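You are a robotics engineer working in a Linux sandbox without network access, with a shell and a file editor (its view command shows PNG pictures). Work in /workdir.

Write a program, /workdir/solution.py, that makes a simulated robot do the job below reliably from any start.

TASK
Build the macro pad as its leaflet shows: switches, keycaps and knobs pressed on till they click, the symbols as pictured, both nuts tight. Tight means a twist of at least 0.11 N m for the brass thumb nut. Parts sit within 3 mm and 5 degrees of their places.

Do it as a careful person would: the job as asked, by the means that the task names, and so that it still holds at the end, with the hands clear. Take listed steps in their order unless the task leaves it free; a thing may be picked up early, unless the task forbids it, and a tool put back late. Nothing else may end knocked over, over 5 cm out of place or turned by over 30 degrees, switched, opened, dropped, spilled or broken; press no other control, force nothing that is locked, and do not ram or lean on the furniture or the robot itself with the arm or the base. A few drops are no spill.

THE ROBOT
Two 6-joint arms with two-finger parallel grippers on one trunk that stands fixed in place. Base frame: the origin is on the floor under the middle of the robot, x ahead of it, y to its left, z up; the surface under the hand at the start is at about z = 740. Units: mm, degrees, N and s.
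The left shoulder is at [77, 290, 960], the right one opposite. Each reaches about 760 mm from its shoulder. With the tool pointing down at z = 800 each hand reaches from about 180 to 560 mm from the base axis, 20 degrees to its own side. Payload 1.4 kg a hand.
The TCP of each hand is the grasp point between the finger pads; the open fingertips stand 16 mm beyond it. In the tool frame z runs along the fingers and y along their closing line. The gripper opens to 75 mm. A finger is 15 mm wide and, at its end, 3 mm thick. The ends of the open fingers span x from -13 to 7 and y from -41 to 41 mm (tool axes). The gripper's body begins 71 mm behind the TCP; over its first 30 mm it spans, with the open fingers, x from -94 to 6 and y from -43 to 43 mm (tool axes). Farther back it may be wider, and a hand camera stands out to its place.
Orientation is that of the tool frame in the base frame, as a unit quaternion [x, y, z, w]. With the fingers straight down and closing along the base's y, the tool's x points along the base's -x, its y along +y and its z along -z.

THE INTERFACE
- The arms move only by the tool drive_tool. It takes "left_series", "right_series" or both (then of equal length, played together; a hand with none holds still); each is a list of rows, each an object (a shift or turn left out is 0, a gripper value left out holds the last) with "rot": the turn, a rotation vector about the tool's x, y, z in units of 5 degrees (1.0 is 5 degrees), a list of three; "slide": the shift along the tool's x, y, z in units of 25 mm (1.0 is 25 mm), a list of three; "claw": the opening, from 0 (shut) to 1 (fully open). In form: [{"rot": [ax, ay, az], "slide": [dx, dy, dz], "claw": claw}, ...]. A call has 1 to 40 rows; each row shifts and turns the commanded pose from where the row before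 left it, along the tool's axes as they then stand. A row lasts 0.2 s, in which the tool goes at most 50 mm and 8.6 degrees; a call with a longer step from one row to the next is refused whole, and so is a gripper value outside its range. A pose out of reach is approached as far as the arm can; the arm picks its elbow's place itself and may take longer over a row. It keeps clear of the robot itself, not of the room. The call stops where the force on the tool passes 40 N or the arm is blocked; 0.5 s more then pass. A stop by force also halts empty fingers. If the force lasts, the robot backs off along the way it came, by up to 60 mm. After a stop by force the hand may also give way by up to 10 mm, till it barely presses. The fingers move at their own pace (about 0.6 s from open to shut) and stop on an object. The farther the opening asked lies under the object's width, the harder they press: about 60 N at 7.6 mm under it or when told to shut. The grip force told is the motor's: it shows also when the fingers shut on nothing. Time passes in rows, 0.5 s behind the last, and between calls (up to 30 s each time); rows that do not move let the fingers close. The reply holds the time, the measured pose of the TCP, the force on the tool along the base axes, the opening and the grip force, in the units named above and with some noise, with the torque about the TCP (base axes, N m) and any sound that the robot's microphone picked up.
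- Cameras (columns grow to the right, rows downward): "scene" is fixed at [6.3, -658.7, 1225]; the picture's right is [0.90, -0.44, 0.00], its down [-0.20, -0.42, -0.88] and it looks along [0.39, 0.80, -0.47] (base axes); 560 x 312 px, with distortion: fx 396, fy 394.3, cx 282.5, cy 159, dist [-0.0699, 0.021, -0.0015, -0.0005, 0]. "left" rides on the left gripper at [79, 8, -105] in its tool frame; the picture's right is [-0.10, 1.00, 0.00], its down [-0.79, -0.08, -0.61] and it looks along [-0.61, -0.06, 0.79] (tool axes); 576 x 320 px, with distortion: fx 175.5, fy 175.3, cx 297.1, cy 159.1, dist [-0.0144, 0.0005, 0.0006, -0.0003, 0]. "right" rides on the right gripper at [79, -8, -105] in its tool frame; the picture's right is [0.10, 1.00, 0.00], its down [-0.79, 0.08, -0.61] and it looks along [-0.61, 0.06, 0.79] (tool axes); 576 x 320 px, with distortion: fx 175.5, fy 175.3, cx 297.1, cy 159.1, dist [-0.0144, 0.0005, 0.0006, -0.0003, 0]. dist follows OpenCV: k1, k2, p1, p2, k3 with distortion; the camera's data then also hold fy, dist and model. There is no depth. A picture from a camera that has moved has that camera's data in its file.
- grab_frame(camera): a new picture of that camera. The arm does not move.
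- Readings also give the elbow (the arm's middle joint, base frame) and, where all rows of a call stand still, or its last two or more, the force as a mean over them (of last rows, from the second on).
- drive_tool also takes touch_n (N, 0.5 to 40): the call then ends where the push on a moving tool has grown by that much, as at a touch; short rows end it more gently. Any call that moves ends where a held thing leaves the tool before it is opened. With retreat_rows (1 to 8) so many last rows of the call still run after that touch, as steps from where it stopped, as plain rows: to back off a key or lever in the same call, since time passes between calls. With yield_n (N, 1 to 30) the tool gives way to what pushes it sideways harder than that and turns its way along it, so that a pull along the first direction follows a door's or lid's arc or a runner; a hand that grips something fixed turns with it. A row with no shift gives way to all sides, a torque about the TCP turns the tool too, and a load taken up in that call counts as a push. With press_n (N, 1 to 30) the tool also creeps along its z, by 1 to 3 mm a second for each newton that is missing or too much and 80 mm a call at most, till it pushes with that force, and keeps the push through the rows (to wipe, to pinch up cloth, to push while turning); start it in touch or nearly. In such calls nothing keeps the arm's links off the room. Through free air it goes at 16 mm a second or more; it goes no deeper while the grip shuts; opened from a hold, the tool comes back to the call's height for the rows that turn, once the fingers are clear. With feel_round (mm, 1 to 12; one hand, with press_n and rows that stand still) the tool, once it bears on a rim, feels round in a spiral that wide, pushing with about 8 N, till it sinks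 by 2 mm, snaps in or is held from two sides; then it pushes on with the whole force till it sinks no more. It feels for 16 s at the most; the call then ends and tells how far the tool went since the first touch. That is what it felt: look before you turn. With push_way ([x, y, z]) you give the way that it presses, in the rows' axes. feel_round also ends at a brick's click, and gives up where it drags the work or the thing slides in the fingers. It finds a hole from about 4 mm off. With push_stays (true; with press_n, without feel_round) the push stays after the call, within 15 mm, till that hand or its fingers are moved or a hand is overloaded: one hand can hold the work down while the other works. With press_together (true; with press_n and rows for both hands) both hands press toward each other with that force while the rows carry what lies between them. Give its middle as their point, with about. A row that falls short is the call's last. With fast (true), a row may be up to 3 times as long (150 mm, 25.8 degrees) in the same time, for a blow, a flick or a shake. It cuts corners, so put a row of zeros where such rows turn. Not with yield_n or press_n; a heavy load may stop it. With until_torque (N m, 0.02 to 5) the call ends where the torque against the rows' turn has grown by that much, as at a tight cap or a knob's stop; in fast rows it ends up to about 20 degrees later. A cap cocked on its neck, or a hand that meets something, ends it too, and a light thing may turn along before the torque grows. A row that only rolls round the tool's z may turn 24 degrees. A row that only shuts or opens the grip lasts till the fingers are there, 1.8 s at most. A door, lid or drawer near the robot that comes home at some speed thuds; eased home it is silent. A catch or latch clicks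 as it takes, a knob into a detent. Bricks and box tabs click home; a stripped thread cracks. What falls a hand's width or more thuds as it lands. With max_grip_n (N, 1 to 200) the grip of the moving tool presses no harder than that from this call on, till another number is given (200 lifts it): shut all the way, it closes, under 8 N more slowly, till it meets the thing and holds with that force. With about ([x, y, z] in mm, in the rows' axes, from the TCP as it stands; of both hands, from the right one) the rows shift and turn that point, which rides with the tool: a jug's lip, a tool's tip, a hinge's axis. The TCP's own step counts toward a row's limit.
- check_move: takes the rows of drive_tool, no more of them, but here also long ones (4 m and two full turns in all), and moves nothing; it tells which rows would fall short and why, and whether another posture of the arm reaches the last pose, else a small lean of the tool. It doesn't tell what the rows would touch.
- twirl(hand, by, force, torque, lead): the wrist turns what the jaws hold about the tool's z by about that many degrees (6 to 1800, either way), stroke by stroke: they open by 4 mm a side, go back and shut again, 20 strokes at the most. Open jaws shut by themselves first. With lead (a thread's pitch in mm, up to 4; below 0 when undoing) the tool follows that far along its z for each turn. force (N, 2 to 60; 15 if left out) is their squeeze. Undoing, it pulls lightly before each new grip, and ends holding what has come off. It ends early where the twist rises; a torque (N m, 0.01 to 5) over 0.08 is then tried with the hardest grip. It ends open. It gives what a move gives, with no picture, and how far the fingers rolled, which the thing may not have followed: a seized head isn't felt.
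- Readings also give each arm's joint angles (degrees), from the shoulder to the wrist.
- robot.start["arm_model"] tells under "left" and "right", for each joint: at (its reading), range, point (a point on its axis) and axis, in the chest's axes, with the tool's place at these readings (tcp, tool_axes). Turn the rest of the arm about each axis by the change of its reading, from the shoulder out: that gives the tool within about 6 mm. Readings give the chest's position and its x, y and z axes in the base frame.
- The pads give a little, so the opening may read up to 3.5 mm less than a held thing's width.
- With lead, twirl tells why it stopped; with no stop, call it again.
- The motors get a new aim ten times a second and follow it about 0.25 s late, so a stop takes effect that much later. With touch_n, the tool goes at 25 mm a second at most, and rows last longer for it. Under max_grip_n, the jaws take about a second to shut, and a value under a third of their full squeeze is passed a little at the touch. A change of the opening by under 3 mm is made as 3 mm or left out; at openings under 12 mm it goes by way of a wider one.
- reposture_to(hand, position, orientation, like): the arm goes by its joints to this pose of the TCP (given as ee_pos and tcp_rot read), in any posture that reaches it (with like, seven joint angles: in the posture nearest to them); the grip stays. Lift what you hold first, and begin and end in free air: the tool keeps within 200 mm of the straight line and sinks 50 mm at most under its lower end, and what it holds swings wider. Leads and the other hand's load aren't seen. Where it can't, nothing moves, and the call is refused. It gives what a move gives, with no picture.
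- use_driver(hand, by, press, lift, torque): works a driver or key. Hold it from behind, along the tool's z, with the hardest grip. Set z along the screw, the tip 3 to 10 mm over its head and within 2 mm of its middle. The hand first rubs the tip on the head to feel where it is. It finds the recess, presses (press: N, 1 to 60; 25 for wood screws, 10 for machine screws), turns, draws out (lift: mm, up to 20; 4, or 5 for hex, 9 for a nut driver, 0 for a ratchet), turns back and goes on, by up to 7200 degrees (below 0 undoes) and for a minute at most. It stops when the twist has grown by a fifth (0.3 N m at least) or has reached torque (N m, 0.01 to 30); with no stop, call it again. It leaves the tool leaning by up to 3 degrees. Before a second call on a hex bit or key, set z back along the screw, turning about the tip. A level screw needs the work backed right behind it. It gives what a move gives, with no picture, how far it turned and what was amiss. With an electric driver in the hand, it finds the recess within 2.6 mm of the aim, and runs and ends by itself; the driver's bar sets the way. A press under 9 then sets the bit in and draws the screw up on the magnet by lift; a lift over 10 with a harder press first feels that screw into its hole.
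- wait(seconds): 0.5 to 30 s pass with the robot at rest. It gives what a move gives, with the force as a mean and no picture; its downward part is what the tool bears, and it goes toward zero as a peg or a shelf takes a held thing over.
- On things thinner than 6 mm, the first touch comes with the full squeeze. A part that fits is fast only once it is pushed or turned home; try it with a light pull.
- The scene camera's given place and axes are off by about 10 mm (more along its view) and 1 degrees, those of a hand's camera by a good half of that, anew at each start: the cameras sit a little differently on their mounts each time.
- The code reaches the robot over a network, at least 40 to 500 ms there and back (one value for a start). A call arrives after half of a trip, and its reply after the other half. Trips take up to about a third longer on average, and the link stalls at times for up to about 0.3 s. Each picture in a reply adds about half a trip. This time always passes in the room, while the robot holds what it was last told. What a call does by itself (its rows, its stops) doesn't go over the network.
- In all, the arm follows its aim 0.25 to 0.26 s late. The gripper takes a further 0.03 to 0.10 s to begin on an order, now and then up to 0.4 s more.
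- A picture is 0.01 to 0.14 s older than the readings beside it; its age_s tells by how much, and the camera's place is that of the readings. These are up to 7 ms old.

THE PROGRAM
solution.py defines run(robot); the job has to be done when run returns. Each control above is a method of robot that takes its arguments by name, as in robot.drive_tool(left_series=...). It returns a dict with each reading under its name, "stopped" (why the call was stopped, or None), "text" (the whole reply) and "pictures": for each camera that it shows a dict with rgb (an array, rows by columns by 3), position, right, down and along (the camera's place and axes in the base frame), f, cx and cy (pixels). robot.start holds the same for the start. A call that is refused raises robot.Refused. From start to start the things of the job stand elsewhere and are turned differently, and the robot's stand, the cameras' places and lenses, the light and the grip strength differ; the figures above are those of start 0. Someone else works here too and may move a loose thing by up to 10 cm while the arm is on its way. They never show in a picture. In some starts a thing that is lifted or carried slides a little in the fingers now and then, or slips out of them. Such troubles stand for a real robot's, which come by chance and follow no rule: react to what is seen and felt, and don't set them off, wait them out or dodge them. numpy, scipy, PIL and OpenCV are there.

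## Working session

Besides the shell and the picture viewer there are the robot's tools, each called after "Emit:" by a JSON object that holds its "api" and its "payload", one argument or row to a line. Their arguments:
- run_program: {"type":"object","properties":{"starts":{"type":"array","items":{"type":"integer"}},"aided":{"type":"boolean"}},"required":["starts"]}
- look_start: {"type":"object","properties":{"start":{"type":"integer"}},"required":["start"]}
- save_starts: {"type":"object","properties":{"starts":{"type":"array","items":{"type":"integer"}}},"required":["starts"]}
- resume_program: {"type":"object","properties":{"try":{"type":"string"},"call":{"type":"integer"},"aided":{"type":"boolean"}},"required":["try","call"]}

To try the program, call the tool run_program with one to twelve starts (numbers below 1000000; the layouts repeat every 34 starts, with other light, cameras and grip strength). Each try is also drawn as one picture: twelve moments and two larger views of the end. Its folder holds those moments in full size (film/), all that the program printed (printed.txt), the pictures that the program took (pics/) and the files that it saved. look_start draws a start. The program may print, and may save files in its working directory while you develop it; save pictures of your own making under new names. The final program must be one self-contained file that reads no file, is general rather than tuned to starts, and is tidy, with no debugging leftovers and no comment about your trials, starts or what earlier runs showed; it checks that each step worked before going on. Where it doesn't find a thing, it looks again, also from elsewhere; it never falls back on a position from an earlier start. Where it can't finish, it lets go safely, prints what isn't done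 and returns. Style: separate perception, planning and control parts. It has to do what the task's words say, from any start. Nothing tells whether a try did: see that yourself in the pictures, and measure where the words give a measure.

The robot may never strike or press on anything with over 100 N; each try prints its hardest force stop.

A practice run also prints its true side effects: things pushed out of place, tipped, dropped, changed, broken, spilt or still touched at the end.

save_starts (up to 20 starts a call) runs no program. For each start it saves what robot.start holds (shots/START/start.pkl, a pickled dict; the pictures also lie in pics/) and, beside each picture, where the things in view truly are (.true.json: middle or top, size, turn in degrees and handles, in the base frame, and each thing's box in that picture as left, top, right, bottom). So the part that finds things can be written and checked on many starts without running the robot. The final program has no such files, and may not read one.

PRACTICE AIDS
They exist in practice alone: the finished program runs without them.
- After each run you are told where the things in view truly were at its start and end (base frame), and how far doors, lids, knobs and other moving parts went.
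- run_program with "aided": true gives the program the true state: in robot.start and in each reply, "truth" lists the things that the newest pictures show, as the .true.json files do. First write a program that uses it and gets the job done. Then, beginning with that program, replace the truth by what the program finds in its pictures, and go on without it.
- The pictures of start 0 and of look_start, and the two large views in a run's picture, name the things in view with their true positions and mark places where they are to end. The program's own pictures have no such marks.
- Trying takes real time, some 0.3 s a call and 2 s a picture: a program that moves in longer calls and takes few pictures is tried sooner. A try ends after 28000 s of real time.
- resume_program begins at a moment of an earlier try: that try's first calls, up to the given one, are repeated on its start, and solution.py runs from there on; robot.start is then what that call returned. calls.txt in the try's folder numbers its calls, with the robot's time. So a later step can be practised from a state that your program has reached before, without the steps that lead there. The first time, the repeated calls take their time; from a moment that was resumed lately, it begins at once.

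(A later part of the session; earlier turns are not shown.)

```bash
cd /workdir; grep -v "inspect\|locate 1\|spots\|  frame" runs/035_start29/log.txt | cut -c1-190 | sed -n 4,110p
```

```text
126 DONE finding the parts clock 466 real 432 cpu 95
126 plan frame 0.00 right (90 0.00 0) 
142 peck [0.00 0.00] [0.2 -0.8 -0.5][-0.1 -0.8 0.1] 4.20 #142 <wooden top frame [55 -2 37] y-90 t0> case[55.0 0.2]0.0
144 peck [0.00 0.00] [2.1 1.1 -0.6][0.8 1.2 -3.6] 2.60 #144 <wooden top frame [56 0 36] y-90 t1> case[55.0 0.2]0.0
146 peck [0.00 0.00] [2.5 -0.2 -0.6][1.8 -0.2 0.3] 5.00 #146 <wooden top frame [57 -1 37] y-90 t1> case[55.0 0.2]0.0
148 peck [0.00 0.00] [-0.6 -0.6 -0.7][0.1 -0.6 -0.1] 7.50 #148 <wooden top frame [55 -2 37] y-90 t0> case[55.0 0.2]0.0
150 peck [0.1 -0.6] [-2.0 -1.2 -0.5][0.4 -1.2 -0.0] 4.90 #150 <wooden top frame [54 -2 37] y-89 t0> case[55.0 0.2]0.0
152 peck [0.4 0.6] [-0.8 1.3 -5.1][-0.1 1.3 -5.7] 1.50 #152 <wooden top frame [55 0 32] y-90 t0> case[55.0 0.2]0.0
154 deeper [-0.5 1.5 -10.5][-0.5 1.5 -11.2] 3.30 <wooden top frame [54 0 27] y-90 t0> case[55.0 0.2]0.0
157 framed 0.95 [-0.25 -0.23] [54.7 0.7 19.8]y0t0 #157 <-> case[54.7 0.4]0.1
157 DONE the frame clock 520 real 463 cpu 97
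157 plan fit nut [159.7 215.1 -4.9]y0t0 (left y-105 l0 o27 sq1 c0.0) 0.00 -120 
160 hover 467 457 489 28.8 [159.3 215.7 -4.9]y0t0 [158.5 214.0 -8.3]y0t0 #160 <nut [160 215 -5] y-150 t0>
168 closed 16.8 17.0 [0.5 0.5 0.5][0.2 0.0 0.1] [2.9 0.0 12.9] wanted [1.5 0.0 13.0] <nut [160 215 -5] y-150 t0> case[54.7 0.4]0.1
170    held 567 -0.82 
172    held 753 0.23 
177    held 504 0.40 
177 gauge [-15.0 -6.0] [1.1 -0.3 0.4] 4.00 [2.0 -0.0 13.0] #177 <nut [40 111 33] y-164 t0> case[55.1 0.3]0.1
179    held 510 0.02 
179 gauge [-15.0 -6.0] [-0.2 -0.8 0.0] 5.70 [2.0 -0.0 13.1] #179 <nut [39 111 33] y-165 t0> case[55.2 0.3]0.1
183 peck [0.00 0.00] [0.5 0.5 -3.4] 3.80 0 #183 <nut [55 118 38] y-164 t0> case[54.9 0.3]0.2
184    held 444 -0.11 
184 pressed 0 3.38 0.11 #184 <nut [55 118 38] y-164 t0> case[54.8 0.3]0.2
187    height 457 467 [-0.1 -0.2 9.0] [53.9 117.6 35.1]y0t0 #187 
187 seen 9.04 0 <nut [55 118 38] y-164 t0> case[54.8 0.3]0.2
187 plan stroke left 0.00 65.0 -120 
189    height 514 571 [0.7 -0.1 10.2] [56.1 119.6 34.4]y0t0 #189 
194    nut 705 [0.9 -0.1 10.1] 10.2 
196 stroke 15.0 None [-0.08 0.12 0.06] [6.0 -3.9 -1.0] [0.1 -1.2 0.4][0.2 0.3 -0.4] 0.12 <nut [55 118 38] y-164 t0> case[54.2 0.2]0.1
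200    nut 660 [0.8 -0.2 9.9] 10.1 
202 stroke 15.0 None [-0.02 0.10 0.08] [6.6 -3.3 -0.3] [0.4 -1.1 0.7][-0.2 0.5 -0.5] -0.10 <nut [55 118 37] y11 t0> case[54.5 0.2]-0.1
206    nut 656 [1.0 0.2 9.0] 9.86 
208 stroke 15.0 None [-0.01 0.06 0.12] [8.1 -4.5 -0.3] [0.2 -0.9 0.7][-0.2 0.3 -0.7] -0.26 <nut [56 118 37] y-175 t0> case[54.7 0.2]-0.3
212    nut 624 [0.9 0.1 8.7] 8.98 
214 stroke 15.0 None [-0.03 -0.07 0.02] [4.1 -2.7 -1.1] [0.3 -1.1 0.8][-0.4 0.4 -0.3] -0.35 <nut [56 118 37] y-3 t0> case[54.9 0.2]-0.4
218    nut 589 [0.9 -0.2 8.6] 8.71 
220 stroke 15.0 None [0.00 0.06 0.05] [5.5 -3.1 -0.7] [0.4 -0.9 0.3][0.3 0.5 -0.3] -0.36 <nut [56 118 36] y173 t0> case[54.9 0.2]-0.4
225    nut 619 [1.0 0.1 7.7] 8.63 
227 stroke 15.0 None [-0.05 0.08 0.08] [4.9 -2.2 0.9] [0.3 -0.9 0.6][-0.2 0.2 -0.6] -0.42 <nut [57 118 36] y-10 t0> case[55.0 0.2]-0.4
231    nut 554 [0.9 -0.1 7.8] 7.75 
233 stroke 15.0 None [-0.06 -0.10 0.04] [0.3 1.6 -0.2] [0.3 -1.0 0.5][0.2 0.2 -0.6] -0.48 <nut [57 118 35] y173 t0> case[55.2 0.2]-0.5
238    nut 529 [1.1 0.1 6.9] 7.76 
240 stroke 15.0 None [-0.04 0.03 0.13] [7.3 -3.6 -0.1] [0.2 -0.9 0.5][0.2 0.4 -0.6] -0.67 <nut [58 118 35] y-8 t0> case[55.5 0.2]-0.7
244    nut 488 [1.1 -0.0 6.9] 6.92 
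246 stroke 15.0 None [-0.07 -0.06 0.04] [2.4 -0.9 -0.8] [0.3 -1.0 0.7][-0.3 0.5 -0.5] -1.01 <nut [59 118 34] y171 t0> case[56.2 0.3]-1.0
251    nut 503 [1.1 0.0 6.3] 6.88 
253 stroke 15.0 None [-0.15 -0.06 0.04] [5.0 -2.6 0.9] [0.1 -1.0 0.8][-0.1 0.2 -0.7] -0.98 <nut [59 118 34] y-7 t0> case[56.1 0.4]-1.0
257    nut 488 [0.9 -0.2 6.5] 6.27 
259 stroke 15 None [0.00 -0.11 0.06] [-0.2 0.6 -1.6] [0.3 -1.0 0.4][8.5 8.3 -15.6] -1.15 <nut [60 118 34] y173 t0> case[56.4 0.4]-1.1
263    nut 508 [1.0 -0.1 5.8] 6.46 
265 stroke 15 None [-0.08 -0.01 0.13] [2.9 -0.8 -0.8] [0.4 -1.0 0.9][-0.3 0.5 -1.2] -1.28 <nut [60 118 33] y-7 t0> case[56.7 0.4]-1.3
270    nut 459 [0.9 -0.2 5.5] 6.00 
272 stroke 15 None [-0.05 -0.08 0.02] [4.8 -2.9 -0.1] [0.1 -0.9 0.4][0.1 0.2 -0.3] -1.31 <nut [60 118 33] y178 t0> case[56.7 0.4]-1.3
276    nut 466 [1.1 -0.1 5.4] 6.00 
278 reply stopped in row 4 (left hand): the torque grew by the amount asked; the commanded pose is now the measured one 
278 stroke 25 stopped in row 4 (left hand): the torque grew by the amount asked; the commanded pose is now the measured one [-0.01 -0.08 -0.03] [2.9 -1.2 1.6] [0.0 0.0 0.0][0.0 0.0 0.0] -1.2
282    nut 449 [1.0 -0.4 5.6] 6.00 
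284 reply stopped in row 4 (left hand): the torque grew by the amount asked; the commanded pose is now the measured one 
284 stroke 25 stopped in row 4 (left hand): the torque grew by the amount asked; the commanded pose is now the measured one [0.09 -0.06 -0.02] [2.7 -0.9 0.4] [0.0 0.0 0.0][0.0 0.0 0.0] -1.26
289    nut 461 [1.0 0.0 5.3] 6.00 
291 reply stopped in row 4 (left hand): the torque grew by the amount asked; the commanded pose is now the measured one 
291 stroke 40 stopped in row 4 (left hand): the torque grew by the amount asked; the commanded pose is now the measured one [0.05 -0.02 0.01] [0.8 0.4 0.2] [0.0 0.0 0.0][0.0 0.0 0.0] -1.19 <
295    nut 464 [0.9 -0.2 5.6] 6.00 
297 reply stopped in row 4 (left hand): the torque grew by the amount asked; the commanded pose is now the measured one 
297 stroke 40 stopped in row 4 (left hand): the torque grew by the amount asked; the commanded pose is now the measured one [0.02 -0.05 -0.05] [3.1 -1.5 0.9] [0.0 0.0 0.0][0.0 0.0 0.0] -1.20
300    nut 466 [0.9 -0.2 5.5] 6.00 
302 reply stopped in row 4 (left hand): the torque grew by the amount asked; the commanded pose is now the measured one 
302 stroke 60 stopped in row 4 (left hand): the torque grew by the amount asked; the commanded pose is now the measured one [-0.03 -0.11 -0.08] [1.1 -0.4 0.7] [0.0 0.0 0.0][0.0 0.0 0.0] -1.1
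305    nut 475 [1.0 -0.1 5.3] 6.00 
307 reply stopped in row 4 (left hand): the torque grew by the amount asked; the commanded pose is now the measured one 
307 stroke 60 stopped in row 4 (left hand): the torque grew by the amount asked; the commanded pose is now the measured one [-0.13 -0.03 -0.12] [5.5 -1.1 -0.2] [0.0 0.0 0.0][0.0 0.0 0.0] -1.
310    nut 443 [1.0 -0.1 5.4] 6.00 
312 reply stopped in row 5 (left hand): the torque grew by the amount asked; the commanded pose is now the measured one 
312 stroke 60 stopped in row 5 (left hand): the torque grew by the amount asked; the commanded pose is now the measured one [0.09 0.02 -0.07] [2.8 -0.9 0.4] [0.0 0.0 0.0][0.0 0.0 0.0] -1.05 
315 DONE nut 1 clock 966 real 727 cpu 108
315 plan fit nut [144.7 42.7 -4.9]y0t0 (right y15 l20 o27 sq1 c0.0) 1.43 -60.0 
318 hover 585 592 597 24.7 [144.6 41.6 -4.9]y0t0 [145.0 41.7 -5.3]y0t0 #318 <nut [145 43 -5] y-118 t0>
346 closed 16.8 17.0 [-0.3 1.0 0.7][-0.7 0.4 0.1] [1.9 0.0 10.1] wanted [4.0 -0.0 13.0] <nut [145 43 -5] y-118 t0> case[56.1 0.7]-0.9
348    held 544 0.01 
350    held 490 0.10 
356    held 280 0.41 
356 gauge [15.0 -6.0] [-1.0 0.9 0.5] 4.90 [1.8 0.0 10.9] #356 <nut [68 -122 33] y166 t1> case[56.1 1.3]-0.8
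358    held 297 0.05 
358 gauge [15.0 -6.0] [-0.6 -0.2 -0.0] 4.70 [1.7 0.0 10.8] #358 <nut [69 -123 33] y166 t1> case[56.1 1.5]-0.8
362 peck [0.00 0.00] [0.9 -0.7 -3.6] 2.30 0 #362 <nut [55 -117 38] y166 t0> case[55.8 1.4]-0.9
363    held 262 0.38 
363 pressed 0 3.57 0.38 #363 <nut [55 -117 38] y166 t0> case[55.8 1.4]-0.9
366    height 387 392 [0.3 0.1 11.0] [54.4 -116.5 38.1]y0t0 #366 
366 seen 11.0 0 <nut [55 -117 38] y166 t0> case[55.9 1.4]-0.9
366 plan stroke right 0.00 120 -65.0 
368    height 161 168 [-0.0 -0.2 10.2] [54.5 -117.3 38.0]y0t0 #368 
372    nut 486 [-0.1 0.2 10.2] 10.2 
374 stroke 15.0 None [-0.04 0.14 0.10] [9.5 2.7 -2.8] [-0.3 -0.9 0.0][0.4 -1.2 0.6] -0.87 <nut [55 -117 38] y166 t0> case[56.4 1.0]-0.9
378    nut 465 [0.1 0.1 10.2] 10.2 
380 stroke 15.0 None [-0.08 0.09 0.09] [6.6 1.4 -0.3] [-0.2 -0.5 -0.1][0.2 -1.0 0.4] -0.77 <nut [55 -117 37] y-16 t0> case[56.6 1.0]-0.8
383    nut 454 [-0.1 0.2 9.2] 10.2 
385 stroke 15.0 None [-0.02 -0.09 0.04] [3.8 2.1 -0.7] [-0.2 -0.7 0.3][-0.3 -0.8 1.0] -0.73 <nut [55 -117 37] y160 t0> case[56.6 1.2]-0.7
388    nut 466 [0.2 0.2 9.2] 9.24 
390 stroke 15.0 None [-0.07 -0.01 0.07] [4.8 1.0 -0.2] [-0.2 -0.5 -0.0][0.2 -0.9 0.5] -0.70 <nut [55 -117 37] y-24 t0> case[56.7 1.0]-0.7
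393    nut 427 [0.0 0.1 8.9] 9.25 
395 stroke 15.0 None [-0.07 -0.04 0.09] [4.1 1.2 -0.5] [-0.2 -0.5 0.0][-0.0 -0.6 0.6] -0.61 <nut [56 -117 36] y150 t0> case[56.9 0.9]-0.6
398    nut 394 [0.1 0.2 8.4] 8.85 
400 stroke 15.0 None [-0.03 0.02 0.07] [5.0 0.8 0.3] [-0.3 -0.6 0.0][0.2 -0.6 0.7] -0.59 <nut [56 -117 36] y-40 t0> case[57.0 0.8]-0.6
403    nut 410 [0.1 0.1 7.9] 8.41 
405 stroke 15.0 None [-0.02 -0.04 0.09] [4.0 1.3 0.1] [-0.4 -0.7 0.2][-0.0 -0.9 0.7] -0.51 <nut [56 -117 35] y138 t0> case[57.0 0.9]-0.5
408    nut 373 [0.1 0.1 7.6] 7.92 
410 stroke 15.0 None [-0.19 0.06 0.06] [8.2 3.3 -0.4] [-0.3 -0.8 0.5][-0.4 -1.1 0.8] -0.36 <nut [57 -117 35] y-42 t0> case[57.5 0.7]-0.4
```

```bash
cd /workdir; grep -B3 -A2 -m6 "reach" runs/035_start4/log.txt | cut -c1-230; grep -B2 -A1 "reach" runs/035_start15/log.txt | cut -c1-230;  grep -c reach runs/035_*/log.txt
```

```text
103 inspect [-92.5 315.0 -5.0] 3 705 switch [-88.7 317.7 -3.4]y45t0 (#99 #101 #103) <sw [-89 318 -4] y-44 t0>
108 inspect [-32.5 215.0 7.0] 3 989 nut [-31.7 214.1 7.1]y0t0 (#99 #105 #108) <nut [-32 214 7] y77 t0>
110 inspect [60.0 175.0 7.0] 3 1059 switch [58.3 178.3 8.2]y78t0 (#105 #108 #110) <sw [58 178 8] y-12 t0>
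111 reply left hand out of reach, approached as far as the arm can: row 26 (row 26: the arm would meet the robot's body; short by 8.0 mm and 1.0 degrees) 
112 reply left hand out of reach, approached as far as the arm can: row 1 (row 1: the arm would meet the robot's body; short by 11.0 mm and 1.0 degrees) 
112 TROUBLE the left arm was stopped: out of reach 
113 reply left hand out of reach, approached as far as the arm can: row 1 (row 1: the arm would meet the robot's body; short by 6.0 mm and 1.0 degrees) 
150 spots (2.60 (205 -260)) (2.00 (97 -335)) 
154 reply left hand out of reach, approached as far as the arm can: row 23 (row 23: the arm would meet the robot's body; short by 5.0 mm and 3.0 degrees) 
155 reply left hand out of reach, approached as far as the arm can: row 1 (row 1: the arm would meet the robot's body; short by 7.0 mm and 1.0 degrees) 
155 TROUBLE the left arm was stopped: out of reach 
156 reply left hand out of reach, approached as far as the arm can: row 1 (row 1: the arm would meet the robot's body; short by 4.0 mm and 1.0 degrees) 
198 inspect [20.0 270.0 7.0] 3 667 switch [29.2 263.9 8.5]y32t0 (#83 #196 #198) <sw [29 264 8] y123 t0>
200 inspect [-87.5 305.0 -5.0] 3 () () [-87.5 305.0 -4.0]y0t0 (#89 #94 #200) <->
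201 reply left hand out of reach, approached as far as the arm can: row 10 (row 10: the arm would meet the robot's body; short by 9.0 mm and 2.0 degrees) 
202 reply left hand out of reach, approached as far as the arm can: row 4 (row 4: the arm would meet the robot's body; short by 7.0 mm and 2.0 degrees) 
202 TROUBLE the left arm was stopped: out of reach 
225 locate 1 ((108 110) (29 67) (52 54)) [0.2 0.4 -0.1][-0.0 -0.1 0.1] 
runs/035_start10/log.txt:0
runs/035_start15/log.txt:3
runs/035_start17/log.txt:0
runs/035_start26/log.txt:0
runs/035_start29/log.txt:0
runs/035_start4/log.txt:101
runs/035_start6/log.txt:0
runs/035_start8/log.txt:0
```

```bash
cd /workdir; ls; ls src dev runs | head -150; wc -l src/*.py
```

```text
__pycache__
dev
mont.py
pics
runs
shots
solution.py
src
start0
tr.py
up.py
v
dev:
007_start0.pkl
007_start0_q.pkl
007_start3.pkl
__pycache__
bv.py
cams.pkl
cams2.pkl
clut.py
cm.py
data.py
dbg.py
det.py
dry.py
dry2.py
ed.py
ex.py
ex2.py
ex3.py
exp0.py
f1.pkl
f1.py
f2.py
f3.py
f4.py
hb.py
hb2.py
hb3.py
id.py
id2.py
id3.py
id4.py
ins.py
kin0.py
kn.py
kn2.py
lf.py
lib.py
m1.py
m2.py
m3.py
nu.py
nu2.py
off.py
old_geometry.py
parts0.py
pb.py
pb2.py
plan.py
plot.py
pr.sh
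q.py
r1.py
reach.py
rec.py
rec2.py
rec3.py
rp.py
s1.py
s2.pkl
s2.py
sy.py
t1.py
t2.py
t3.py
top.py
vis0.py

runs:
002_start1
004_start0
005_start0
006_start0
007_start0
007_start3
008_start0
008_start3
009_start0
009_start3
010_start0
011_start0
012_start0
013_start0
013_start3
014_start22
015_start22
016_start22
017_start15
017_start22
017_start29
018_start10
018_start13
018_start18
018_start2
018_start20
018_start26
018_start31
018_start5
018_start7
018_start8
019_start19
019_start22
019_start29
020_start22
020_start29
021_start22
021_start29
021_start4
022_start22
022_start4
023_start22
023_start4
024_start22
025_start22
026_start22
026_start4
027_start22
027_start29
027_start4
028_start22
028_start29
028_start4
029_start4
030_start15
030_start22
030_start29
030_start4
031_start15
031_start22
031_start29
031_start4
032_start15
032_start22
032_start29
032_start4
033_start0
033_start10
033_start15
033_start17
033_start26
033_start32
034_start15
035_start10
035_start15
035_start17
035_start26
035_start29
035_start4
035_start6
035_start8
   184 src/a_geometry.py
   163 src/b_models.py
   357 src/c_tracking.py
   262 src/d_parts.py
    95 src/e_estimation.py
   153 src/f_survey.py
   381 src/g_planning.py
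   244 src/h_arm.py
   126 src/i_cell.py
   179 src/j_scout.py
   282 src/k_skills.py
   193 src/l_large.py
   213 src/m_job.py
  2832 total
```

```bash
cd /workdir; cat src/a_geometry.py src/g_planning.py src/h_arm.py
```

```text
from functools import partial

import cv2
import numpy as np
from scipy.spatial.transform import Rotation

# =============================================================================
# Geometry
# =============================================================================
UP = np.array([0.0, 0.0, 1.0])
HANDS = ("left", "right")


def unit(v):
    v = np.asarray(v, float)
    return v / np.maximum(np.linalg.norm(v, axis=-1, keepdims=True), 1e-12)


def turn(axis, angle):
    """Rotation matrix about a unit axis, angle in radians."""
    x, y, z = axis
    c, s = np.cos(angle), np.sin(angle)
    k = 1 - c
    return np.array([[c + x * x * k, x * y * k - z * s, x * z * k + y * s],
                     [y * x * k + z * s, c + y * y * k, y * z * k - x * s],
                     [z * x * k - y * s, z * y * k + x * s, c + z * z * k]])


def exp_rot(w):
    return cv2.Rodrigues(np.asarray(w, float))[0]


def log_rot(R):
    w = 0.5 * np.array([R[2, 1] - R[1, 2], R[0, 2] - R[2, 0], R[1, 0] - R[0, 1]])
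    s, c = np.linalg.norm(w), 0.5 * (np.trace(R) - 1)
    if c < -0.99:
        return Rotation.from_matrix(R).as_rotvec()
    return w * (np.arctan2(s, c) / s) if s > 1e-12 else w


def rot_x(deg):
    return turn((1, 0, 0), np.radians(deg))


def rot_y(deg):
    return turn((0, 1, 0), np.radians(deg))


def rot_z(deg):
    return turn((0, 0, 1), np.radians(deg))


def pose(R=np.eye(3), p=(0, 0, 0)):
    T = np.eye(4)
    T[:3, :3], T[:3, 3] = R, p
    return T


def inverse(T):
    return pose(T[:3, :3].T, -T[:3, :3].T @ T[:3, 3])


def apply(T, points):
    return np.asarray(points, float) @ T[:3, :3].T + T[:3, 3]


def shifted(T, d):
    return pose(T[:3, :3], T[:3, 3] + d)


def raised(T, height):
    return shifted(T, height * UP)


def nudged(T, x):
    """T shifted by x[:3] and turned about its own origin by x[3:], both in the outer axes."""
    return pose(exp_rot(x[3:6]) @ T[:3, :3], T[:3, 3] + x[:3])


def difference(A, B):
    """The nudge that takes pose A to pose B."""
    return np.r_[B[:3, 3] - A[:3, 3], log_rot(B[:3, :3] @ A[:3, :3].T)]


def carry(offset):
    """Turns a small nudge of one point of a rigid body into that of the point at this offset."""
    G = np.eye(6)
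    G[:3, 3:] = np.cross(np.eye(3), offset).T
    return G


def yaw_of(T):
    return np.degrees(np.arctan2(T[1, 0], T[0, 0]))


def tilt_of(T):
    """Angle between the z axis of T and the vertical, in degrees."""
    return np.degrees(np.arccos(np.clip(T[2, 2], -1, 1)))


def wrap(deg, period=360):
    return (deg + period / 2) % period - period / 2


def tool_down(yaw=0.0, lean=0.0):
    """Tool axes pointing down; a positive lean lowers the camera's side of the hand."""
    return rot_z(yaw) @ rot_y(-lean) @ np.diag([-1.0, 1.0, -1.0])


class Kinematics:
    """One arm's six joints, from the model that the robot gives at the start."""
    JOINTS = [0, 1, 3, 4, 5, 6]

    def __init__(self, start, hand):
        model = start["arm_model"][hand]
        chest = pose(np.array(start["chest axes"], float).T, start["chest position"])
        self.zero = np.radians(model["at"])[self.JOINTS]
        self.low, self.high = np.radians(model["range"])[self.JOINTS].T
        self.points = apply(chest, np.array(model["point"])[self.JOINTS])
        self.axes = unit(np.array(model["axis"])[self.JOINTS] @ chest[:3, :3].T)
        axes = Rotation.from_matrix(chest[:3, :3] @ np.array(model["tool_axes"]).T).as_matrix()
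        self.tool = pose(axes, apply(chest, model["tcp"]))
        wrist = self.points[4] + self.axes[4] * ((self.points[5] - self.points[4]) @ self.axes[4])
        outward = unit(np.cross(self.axes[1], UP))
        self.wrist = apply(inverse(self.tool), wrist)
        self.links = self._flat(np.diff(np.vstack([self.points[:4], wrist]), axis=0), outward)
        self.swing = self._flat(self.axes[4], outward)
        self.offsets = self.zero - self._angles(self.tool[:3, :3], self.tool[:3, 3])[0]

    def chain(self, q):
        """Tool pose, and the axis and a point of every joint."""
        R, p, axes, points = np.eye(3), np.zeros(3), [], []
        for axis, point, angle in zip(self.axes, self.points, q - self.zero):
            axes.append(R @ axis)
            points.append(R @ point + p)
            R = R @ turn(axis, angle)
            p = points[-1] - R @ point
        return pose(R, p) @ self.tool, np.array(axes), np.array(points)

    def forward(self, q):
        return self.chain(q)[0]

    def jacobian(self, q):
        T, a, points = self.chain(q)
        r = T[:3, 3] - points
        swing = a[:, [1, 2, 0]] * r[:, [2, 0, 1]] - a[:, [2, 0, 1]] * r[:, [1, 2, 0]]
        return T, np.vstack([swing.T, a.T])

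    def _flat(self, v, outward):
        """A vector in the arm's upright plane as a complex number."""
        return (v * outward).sum(-1) + 1j * v[..., 2]

    def _angles(self, R, p):
        """The joint angles but for a constant each, in closed form, and the elbow's cosine."""
        wrist = R @ self.wrist + p - self.points[0]
        outward = unit(wrist * (1, 1, 0))
        side = np.cross(UP, outward)
        roll = R @ (self.axes[5] @ self.tool[:3, :3])
        swing = unit(np.cross(side, roll)) * np.sign(np.cross(self.axes[1], self.axes[5]) @ self.axes[4])
        pitch = self._flat(swing, outward) / self.swing
        span = self._flat(wrist, outward) - self.links[0] - self.links[3] * pitch
        upper, lower = np.abs(self.links[1:3])
        cosine = (np.abs(span) ** 2 - upper ** 2 - lower ** 2) / (2 * upper * lower)
        elbow = np.arccos(np.clip(cosine, -1, 1))
        shoulder = -np.angle(span) - np.angle(upper + lower * np.exp(1j * elbow))

        def between(a, b, axis):
            return np.arctan2((np.cross(a, b) * axis).sum(-1), (a * b).sum(-1))

        return np.stack([np.arctan2(outward[..., 1], outward[..., 0]) * self.axes[0, 2], shoulder, elbow,
                         -np.angle(pitch) - shoulder - elbow, between(side, roll, swing),
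                         between(swing, R[..., 0], roll)], -1), cosine

    def solve(self, T):
        """Joint angles for one tool pose or a stack of them; out of reach, the elbow's is overstretched."""
        q, cosine = self._angles(T[..., :3, :3], T[..., :3, 3])
        q[..., 2] -= np.maximum(cosine - 1, 0)
        middle = (self.low + self.high) / 2
        return middle + wrap(q + self.offsets - middle, 2 * np.pi)

    def margin(self, q):
        """How far (degrees) the joints stay from their limits and the elbow from being stretched."""
        limits = np.minimum(q - self.low, self.high - q).min(-1)
        return np.degrees(np.minimum(limits, q[..., 2] - self.offsets[2] - 0.2))


# =============================================================================
# Planning: how to take a part, and where to put it down on the way
# =============================================================================
YAWS = np.arange(-180, 180, 15.0)
LEANS = np.array([-35, -25, -12, 0, 10, 20, 30, 38, 45.0])
DOWN = np.array([[tool_down(yaw, lean) for lean in LEANS] for yaw in YAWS])
HOVER = 22.0
REGRASP_COST = 9.0
BULK = np.vstack([corners(*piece) for piece in (PALM, SLIDEWAY, CAMERA, WRIST)])
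OUTER = np.vstack([BULK, corners((-4, -41, 0), (7, 41, 16)), (0, 0, -270)])


def hand_points(opening):
    """Points on the hand's surface, close together near the fingertips, and the room that each needs."""
    points = []
    for z in (16, 13, 10, 7, 3, -1, -6, -12, -22, -35, -50):
        back, thick = (np.interp(-z, -FINGER[:, 0], FINGER[:, i]) for i in (1, 2))
        across = np.linspace(back, FINGER_FRONT, 5 if z > 0 else 6)
        points += [(x, side * (opening / 2 + t), z) for x in across for side in (-1, 1) for t in (0, thick)]
    points += [(x, y, -64) for x in np.linspace(-94, 8, 6) for y in np.linspace(-47, 47, 5)]
    points = np.vstack([points, BULK])
    return points, np.clip(0.06 * (np.linalg.norm(points - (0, 0, FINGER_TIP), axis=1) - 20), 0, 7)


def outer_points(tools):
    """The corners of the hand in one pose or in each of a stack."""
    return OUTER @ np.swapaxes(tools[..., :3, :3], -1, -2) + tools[..., None, :3, 3]


class Leaflet:
    """The leaflet behind the board, a sheet that leans back from its foot. Till it has been seen,
    it is taken to stand close to the board."""

    def __init__(self):
        self.stand((BOARD[0] + 60, 0), 0)

    def stand(self, foot, yaw):
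        width, height = LEAFLET
        self.pose = pose(rot_z(yaw) @ rot_y(LEAFLET_LEAN), (*foot, TABLE_Z))
        self.normal = -self.pose[:3, 0]
        self.sheet = box(self.pose, (-3, -width - 4, 0), (3, width + 4, height))
        self.solid = (*box(self.pose, (-2, -width - 6, -60), (150, width + 6, height + 5)), 0)

    def room(self, tools):
        return distance(outer_points(tools), self.solid).min(-1)


class Part:
    """A small part, and the seat that it has been put on, if any. One that is `lost` needs a new look.
    The `guesses` are what else it might have been taken for: (merit, kind, pose), its own kind first."""

    def __init__(self, guesses):
        (_, self.kind, self.pose), self.guesses = guesses[0], guesses
        self.seat, self.lost = None, False
        self.votes = np.zeros(4)

    @property
    def upright(self):
        return tilt_of(self.pose) < 10

    def vote(self, picture):
        """Weighs a keycap's symbol in one more picture. Tells whether that turned the keycap."""
        if self.kind.family != "keycap" or not self.upright:
            return False
        self.votes += symbol_votes(picture, self.kind, self.pose)
        best = self.votes.argmax()
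        self.pose, self.votes = self.pose @ pose(rot_z(90 * best)), np.roll(self.votes, -best)
        return best != 0

    @property
    def legible(self):
        return self.kind.family != "keycap" or not self.upright or self.votes[0] - self.votes[1:].max() > 45

    def solid(self):
        half = self.kind.width / 2
        return self.pose, np.array([half, half, self.kind.height / 2]), 1.5 if self.kind.period else half


class Seat:
    """A place on the case. The part's underside is at the height `mouth` as it enters and has found its way
    once it is `sunk` lower. The `forces` press it down to `home`; a nut is screwed down instead."""
    SIZES = {"switch": (0.0, 1.5, -6.0, (15,)), "keycap": (9.8, 1.0, 7.0, (14, 22)),
             "nut": (STUD_HEIGHT, 1.7, FRAME_HEIGHT, ()), "knob": (SHAFT_HEIGHT, 0.9, 6.5, (12, 20, 28))}
    YAW = -90.0

    def __init__(self, case, kind, y):
        self.case, self.kind, self.y = case, kind, y
        self.mouth, self.sunk, self.home, self.forces = self.SIZES[kind.family]

    def at(self, height):
        return self.case.pose @ pose(rot_z(self.YAW), (0, self.y, height + self.kind.height / 2))


def distance(points, solid):
    """How far points lie outside a box whose upright edges are rounded."""
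    T, half, radius = solid
    out = np.abs((points - T[:3, 3]) @ T[:3, :3]) - half
    for a, b, rounding in ((0, 1, radius), (0, 2, 0)):
        u, v = out[..., a] + rounding, out[..., b] + rounding
        out[..., a] = np.hypot(np.maximum(u, 0), np.maximum(v, 0)) + np.minimum(np.maximum(u, v), 0) - rounding
    return out[..., 0]


def clearance(tools, opening, solids):
    """The room between the hand and the table or these solids, for each of a stack of tool poses."""
    local, room = hand_points(opening)
    points = local @ tools[:, :3, :3].transpose(0, 2, 1) + tools[:, None, :3, 3]
    least = (points[..., 2] - TABLE_Z - room).min(1)
    for solid in solids:
        T, half, _ = solid
        near = np.linalg.norm(points[..., :2] - T[:2, 3], axis=-1) < np.linalg.norm(half) + 15
        near &= points[..., 2] < T[2, 3] + np.abs(T[2, :3]) @ half + 15
        gaps = np.full(near.shape, 15.0)
        gaps[near] = distance(points[near], solid)
        least = np.minimum(least, (gaps - room).min(1))
    return least


def room_cost(room):
    return np.where(room > -0.5, np.maximum(2.5 - room, 0) ** 2, np.inf)


def reach_cost(arm, tools, hover=HOVER, ease=16.0):
    """A stretched arm is unsteady: the cost grows as the joints' margin falls under `ease`."""
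    above = tools.copy()
    above[..., 2, 3] += hover
    margin = np.minimum(arm.margin(tools), arm.margin(above) + 3)
    return np.where(margin > 1, (np.maximum(ease - margin, 0) / 5) ** 2, np.inf) + arm.crowding(tools)


def lean_cost(leans):
    return np.where(leans > 0, leans / 14, -leans / 9)


def tool_poses(R, middles, offset):
    """Tool poses of orientations R that have a part's middle at this offset; stacks are broadcast."""
    places = middles - (R @ np.asarray(offset, float)[..., None])[..., 0]
    T = np.zeros(places.shape[:-1] + (4, 4))
    T[..., :3, :3], T[..., :3, 3], T[..., 3, 3] = R, places, 1
    return T


def pad_point(lean):
    """Where a part's middle should lie between the finger pads: near the lowest corner of a leaning hand."""
    return np.stack(np.broadcast_arrays(1.5 + 2.5 * np.clip(np.divide(lean, 20), -1.4, 1), 0.0, 13.0), -1)


def square_yaws(kind, R):
    """The yaws of the tool at which the fingers close squarely on the part's sides."""
    if not kind.period and abs(R[2, 2]) > 0.97:
        return YAWS
    normals = R.T[:2] if kind.period else [unit(np.cross(UP, R[:, 2]))]
    return np.array([wrap(np.degrees(np.arctan2(-n[0], n[1])) + half) for n in normals if abs(n[2]) < 0.5
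                     for half in (0, 180)])


def squared(kind, R):
    """The part's orientation in the tool frame once the fingers have pressed its sides flat."""
    normal = max(R.T[:2], key=lambda n: abs(n[1])) if kind.period else unit(np.eye(3)[1] - R[1, 2] * R[:, 2])
    return exp_rot(np.cross(normal * np.sign(normal[1]), (0, 1, 0))) @ R


def free_spots(solids):
    """Places on the mat, off the case's way, where a part may be put down, and a cost for the cramped ones."""
    spots = np.array([(x, y, 8) for x in np.arange(-96, 97, 24.0) for y in np.arange(-275, 276, 25.0)])
    spots = spots[~inside(spots, (90, 160), (CASE_X, 0))]
    room = np.min([distance(spots, solid) for solid in solids[1:]], axis=0)
    return spots[room > 21], 0.1 * np.maximum(45 - room[room > 21], 0)


def free_spot(arm, solids):
    """A pose of the tool, as it leans now, in which it sets the held part down on a free place."""
    spots, cramped = free_spots(solids)
    axes = np.array([rot_z(yaw) @ arm.tool[:3, :3] for yaw in YAWS])
    tools = tool_poses(axes, spots[:, None], arm.hold[:3, 3])
    costs = reach_cost(arm, tools) + cramped[:, None] + np.linalg.norm(spots - arm.tool[:3, 3], axis=1)[:, None] / 200
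    tools, costs = tools.reshape(-1, 4, 4), costs.ravel()
    best = np.argsort(costs)[:60]
    return tools[best[(costs[best] + np.minimum(room_cost(clearance(tools[best], 28, solids[1:])), 50)).argmin()]]


class Grip:
    """One way to take a part: the arm, the tool's pose and the part's pose in the tool frame."""

    def __init__(self, arm, part, tool, yaw, lean, opening, square, cost):
< truncated lines 372-524 >
...rays[:, 2])) - 35) / 14) ** 2
            cost += tools[:, :2, 0] @ (np.clip(point[:2], -BOARD + 60, BOARD - 60) - point[:2]) / 60
            for other in others:
                cost += 8 * np.exp(-((rays - unit(point - other.eye)) ** 2).sum(1) / 0.5 ** 2)
            cost += 10 * behind(point - 3 * UP, point - far * rays, [solid[:2] for solid in solids])
            ways += [(value, arm, tool) for value, tool in zip(cost, tools) if np.isfinite(value)]
    for _, arm, tool in sorted(ways, key=lambda way: way[0]):
        if arm.leaflet.room(tool) > 20 and clearance(tool[None], LOOK_OPENING, solids)[0] > 7:
            return arm, tool
    return None, None


def best_grasp(arms, solids, places, yaws, opening, offset, whim):
    """The cheapest way to have a point of the hand at each of these poses in turn: (cost, arm, yaw, lean)."""
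    leans = LEANS[3:8]
    axes = np.array([[tool_down(yaw, lean) for lean in leans] for yaw in yaws])
    tools = np.array([T @ tool_poses(axes, np.zeros(3), offset) for T in places])
    room = room_cost(clearance(tools[0].reshape(-1, 4, 4), opening, solids)).reshape(axes.shape[:2])
    costs = np.array([reach_cost(arm, tools, 15, 23).sum(0) + room + lean_cost(leans) for arm in arms])
    costs += whim(costs.shape)
    arm, yaw, lean = np.unravel_index(costs.argmin(), costs.shape)
    return costs.min(), arms[arm], yaws[yaw], leans[lean]


def nut_tool(middle, yaw, lean):
    """The tool's pose for turning a nut by its knurled rim."""
    return tool_poses(tool_down(yaw, lean), middle + 2 * UP, pad_point(lean) - 1.5 * UP)


def best_stroke(arms, solids, middle):
    """The longest easy stroke round a nut: the arm, the tool's lean and its yaws, clockwise."""
    yaws, ways = np.arange(200, -201, -5.0), []
    for lean in LEANS[3:7]:
        tools = np.array([nut_tool(middle, yaw, lean) for yaw in yaws])
        free = clearance(tools, NUT.width + 9, solids) > 0
        for arm in arms:
            easy = np.r_[False, free & (arm.margin(tools) > 9) & (arm.crowding(tools) < 4), False]
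            for first, last in np.flatnonzero(np.diff(easy)).reshape(-1, 2):
                spare = max(0, last - first - (25 if lean else 37)) // 2
                stroke = yaws[first + spare:last - spare]
                ways.append((np.ptp(stroke) - 2 * lean + spare, arm, lean, stroke))
    return max(ways, key=lambda way: way[0], default=(0, None, 0, []))[1:]


# =============================================================================
# Control: one arm
# =============================================================================
class Trouble(Exception):
    """A step did not go as planned."""


class Missing(Trouble):
    """A thing is not where it was, or has left the fingers."""


class Arm:
    """Drives one arm in its joint space, against the joints' friction and softness."""
    STIFFNESS = np.array([80, 80, 80, 10, 10, 10.0])      # N m / rad
    STICKY = np.radians([0.5, 0.25, 0.3, 1.0, 1.0, 1.0])  # how readily each joint is used for a correction
    MOST_LEAD = np.radians([[-1], [1]]) * [1.0, 1.5, 1.5, 2.0, 2.0, 4.0]
    KICK = np.radians([0.2, 0.3, 0.4, 0.4, 0.4, 0.4])
    SAFE_Z = 75.0
    SHORT = "out of reach"

    def __init__(self, robot, hand, leaflet):
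        self.robot, self.hand, self.leaflet = robot, hand, leaflet
        self.held = self.hold = None
        self.clicks, self.parked = 0, False
        self.side = 1 if hand == "left" else -1
        self.kinematics = Kinematics(robot.start, hand)
        self.model = HandModel(self.kinematics, Picture(robot.start["pictures"][hand]))
        self.q = self.aim = self.kinematics.zero
        self.command = self.kinematics.tool
        self.band = np.radians([[-0.27, -0.95, -0.9, -0.2, -0.38, -0.33], [0.27, 0.95, 0.3, 0.55, 0.38, 0.33]])
        self.read(robot.start)

    @property
    def lead(self):
        return self.aim - self.q

    @property
    def tool(self):
        return self.model.tool(self.q, self.lead)

    def set_joints(self, q):
        self.model.moved(q - self.q)
        self.q = q

    def read(self, reply):
        def value(name):
            return reply[f"{self.hand}_{name}"]

        q = np.radians(value("joint angles"))[Kinematics.JOINTS]
        T, J = self.kinematics.jacobian(q)
        error = difference(T, pose(Rotation.from_quat(value("tcp_rot")).as_matrix(), value("ee_pos")))
        weight = np.r_[np.full(3, 15.0), np.full(3, 1000.0)]
        J = J * weight[:, None]
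        self.set_joints(q + np.linalg.solve(J.T @ J + 1500 ** 2 * np.eye(6), J.T @ (weight * error)))
        self.opening, self.grip, self.force = value("opening"), value("grip_force"), np.array(value("contact_force"))
        self.torque = np.array(value("wrist_torque"))
        sounds = [line for line in reply["text"].splitlines() if line.startswith("heard")]
        self.clicks += sum("snap" in line or "click" in line for line in sounds)
        log("reply", self, reply)

    def margin(self, T):
        return self.kinematics.margin(self.model.joints(T))

    def resync(self):
        self.aim, self.command = self.q, self.kinematics.forward(self.q)

    def play(self, aims, opening=None, **options):
        """Commands these joint angles, a row each. Returns why the arm stopped early, if it did."""
        path, command, last = [], self.command, self.aim
        for aim in aims:
            size = difference(command, self.kinematics.forward(aim))
            count = int(max(np.linalg.norm(size[:3]) / 42, np.degrees(np.linalg.norm(size[3:])) / 7.5)) + 1
            for i in range(1, count + 1):
                q = last + (aim - last) * i / count
                step = inverse(command) @ self.kinematics.forward(q)
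                step[:3, 3] = step[:3, 3].round(1)
                rot = (np.degrees(log_rot(step[:3, :3])) / 5).round(2)
                row = {"rot": rot.tolist(), "slide": (step[:3, 3] / 25).tolist()}
                if opening is not None:
                    row["claw"] = float(np.clip(opening / WIDEST, 0, 1))
                command = command @ pose(exp_rot(np.radians(rot) * 5), step[:3, 3])
                path.append((row, q, command))
            last = aim
        for i in range(0, len(path), 40):
            part = path[i:i + 40]
            reply = self.robot.drive_tool(**{f"{self.hand}_series": [row for row, _, _ in part]}, **options)
            self.read(reply)
            _, self.aim, self.command = part[-1]
            stopped = reply["stopped"] or (self.SHORT if self.SHORT in reply["text"] else None)
            if stopped:
                self.resync()
            self.check_hold(stopped)
            if stopped:
                return stopped
        return None

    def check_hold(self, stopped):
        """What has left the fingers is taken to lie somewhere under them."""
        if self.held and (self.opening < 9 or "left the tool" in (stopped or "")):
            lost, self.held = self.held, None
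            lost.pose = shifted(lost.pose, ((self.tool @ self.hold)[:3, 3] - lost.pose[:3, 3]) * (1, 1, 0))
            lost.lost = True
            raise Missing("something has slipped out of the fingers")

    def fingers(self, opening, rows=1, **options):
        """Works the fingers, with every joint resting in the middle of its friction."""
        return self.play([self.q + self.band.mean(0)] * rows, opening, **options)

    def follow(self, joints, opening=None, **options):
        """Goes through these joint angles, aiming ahead of each by as much as friction holds back."""
        lead, last, aims, run = self.lead, self.q, [], np.zeros(6)
        for q in joints:
            step = q - last
            run = np.where(run * step > 0, run, 0) + step
            lead = np.clip(lead + np.where(np.abs(run) > 0.003, 4 * step, 0), *self.band)
            aims.append(q + lead)
            last = q
        stopped = self.play(aims, opening, **options)
        if not stopped:
            for j in np.flatnonzero(np.abs(run) > 0.04):
                way = int(run[j] > 0)
                self.band[way, j] += 0.15 * np.clip(self.lead[j] - self.band[way, j], -0.01, 0.01)
        return stopped

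    def crowding(self, tools):
        """A cost that grows as the hand nears the robot's own plinth or shoulder."""
        room = np.minimum(self.plinth_room(tools), self.shoulder_room(tools))
        return np.where(room > 4, (np.maximum(28 - room, 0) / 7) ** 2, np.inf)

    def plinth_room(self, tools):
        points = outer_points(inverse(self.model.base) @ tools)
        u, v = points[..., 0] - PLINTH[0], points[..., 2] - PLINTH[1]
        return (np.hypot(np.maximum(u, 0), np.maximum(v, 0)) + np.minimum(np.maximum(u, v), 0)).min(-1)

    def shoulder_room(self, tools):
        camera = (inverse(self.model.base) @ tools @ self.model.mount)[..., :2, 3]
        return np.linalg.norm(camera - self.kinematics.points[0, :2], axis=-1) - SHOULDER_ROOM

    def within_reach(self, T):
        """The pose, drawn toward the shoulder as far as it takes to reach it."""
        inward = unit((apply(self.model.base, self.kinematics.points[0]) - T[:3, 3]) * (1, 1, 0))
        poses = np.array([shifted(T, inward * d) for d in range(0, 80, 3)])
        return poses[np.argmax(np.minimum(self.margin(poses), 3))]

    def eased(self, T, floor):
        """A pose on the way, moved clear of the things on the table, the leaflet and the robot."""
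        T = raised(T, max(0, floor - T[2, 3]))
        T = shifted(T, self.leaflet.normal * max(0, 22 - self.leaflet.room(T)))
        T = shifted(T, np.array([0.7, 0, 0.7]) * max(0, 22 - self.plinth_room(T)))
        return self.within_reach(shifted(T, np.array([1.2, 0, 0]) * max(0, 15 - self.shoulder_room(T))))

    @staticmethod
    def line(start, end, step):
        """Poses along the straight line between two."""
        way = difference(start, end)
        count = int(max(np.linalg.norm(way[:3]), np.degrees(np.linalg.norm(way[3:])) * 4) / step) + 1
        return np.array([nudged(start, way * (i + 1) / count) for i in range(count)])

    def slide(self, T, step=10.0, **options):
        """A straight move."""
        joints = self.model.joints(self.line(self.tool, T, step))
        if self.kinematics.margin(joints).min() < -5:
            raise Trouble("a pose is out of reach")
        return self.follow(joints, **options)

    def route(self, T, height):
        """Joint angles for the way up, across at this height and down to the pose."""
        now = self.tool
        tops = [raised(P, max(0, height - P[2, 3])) for P in (now, T)]
        up, down = ([self.within_reach(P) for P in self.line(*ends, 12)] for ends in ((now, tops[0]), (T, tops[1])))
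        start, end = self.model.joints(np.array([up[-1], down[-1]]))
        count = int(np.degrees(np.abs(end - start) * (2, 2, 1.5, 1, 1, 1)).max() / 7) + 1
        across = []
        for i in range(1, count):
            q = start + (end - start) * i / count
            eased = self.model.joints(self.eased(self.model.tool(q), height))
            across.append(eased if self.kinematics.margin(eased) > 0 and np.abs(eased - q).max() < 1 else q)
        return [*self.model.joints(np.array(up)), *across, end, *self.model.joints(np.array(down[::-1] + [T]))]

    def travel(self, T, opening=None):
        """Goes to the pose over the things on the table; where the arm falls short on the way, it tries higher."""
        for height in (self.SAFE_Z, self.SAFE_Z + 30):
            stopped = self.follow(self.route(T, height), opening)
            if not stopped or stopped == self.SHORT and np.linalg.norm(self.error(T)[:3]) < 20:
                return
            if stopped != self.SHORT:
                break
        raise Trouble(f"the {self.hand} arm was stopped: {stopped}")

    def rise(self, height):
        return self.slide(self.within_reach(raised(self.tool, height)), 5)

    def park(self):
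        """Goes out of the other arm's way, high over the table's side."""
        if not self.parked:
            self.travel(self.model.base @ pose(tool_down(20 * self.side), (260, 450 * self.side, 960)))
            self.parked = True

    def correct(self, error, point):
        """One small step that takes out this error of a point of the hand, by the nimbler joints."""
        weight = np.r_[np.full(3, 1 / 0.4), np.full(3, 1 / np.radians(1.0))]
        J = self.model.jacobian(self.q, self.lead, point) * weight[:, None]
        scale = self.STICKY * max(1.0, np.linalg.norm(error[:3]) / 3, np.degrees(np.linalg.norm(error[3:])))
        step = np.linalg.solve(J.T @ J + np.diag(scale ** -2), J.T @ (weight * error))
        edge_lead = np.where(step > 0, self.band[1], self.band[0])
        wanted = np.clip(np.abs(step) / np.radians(0.15), 0, 1)
        slack = np.maximum((0.5 * edge_lead - self.lead) * np.sign(step), 0) * np.sign(step)
        lead = self.lead + 0.8 * step + wanted ** 2 * slack
        return self.play([self.q + np.clip(lead, *(self.band + self.MOST_LEAD))])

    def settle(self, T, across=0.7, along=1.0, point=(0, 0, 10), tries=12):
        """Corrects till a point of the hand is within these distances, level and in height, of its goal."""
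        for attempt in range(tries + 1):
            error = self.error(T, point)
            if (np.linalg.norm(error[:2]) < across and abs(error[2]) < along
                    and np.linalg.norm(error[3:]) < np.radians(1.5)):
                return True
            if attempt < tries:
                error[2] = np.sign(error[2]) * max(abs(error[2]) - along / 3, 0)
                if self.correct(error, apply(self.tool, point)):
                    break
        return False

    def error(self, T, point=(0, 0, 10)):
        offset = pose(p=point)
        return difference(self.tool @ offset, T @ offset)

    def peck(self, T, trim, lift, depth):
        """Lifts the hand and lowers it through the pose T. Every joint makes its last move the same way each
        time, so the hand lands where it did before, but for the change of `trim`."""
        above, through, below = self.model.joints(np.array([raised(T, h) for h in (lift, 1.5, -depth)]))
        way = np.where(np.abs(below - above) > 0.002, np.sign(below - above), (1, 1, 1, 1, -1, 1))
        ahead, back = (np.where(way * side > 0, self.band[1], self.band[0]) for side in (1, -1))
        extra = np.linalg.solve(self.model.jacobian(self.q, 0, T[:3, 3]), trim)
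        out = above - way * np.maximum(self.KICK - np.abs(through - above), 0) + back + extra
        down = [through + (below - through) * share + ahead + extra for share in np.linspace(0, 1, 4)]
        return self.play([self.q + back + extra, out, out, down[0], *down])

    def load(self, force, point, torque=(0, 0, 0)):
        """The change of aim with which the hand pushes with this force (N) and torque (N m) at a point."""
        J = self.model.jacobian(self.q, self.lead, point)
        return J.T @ np.r_[np.asarray(force) / 1000, torque] / self.STIFFNESS
```

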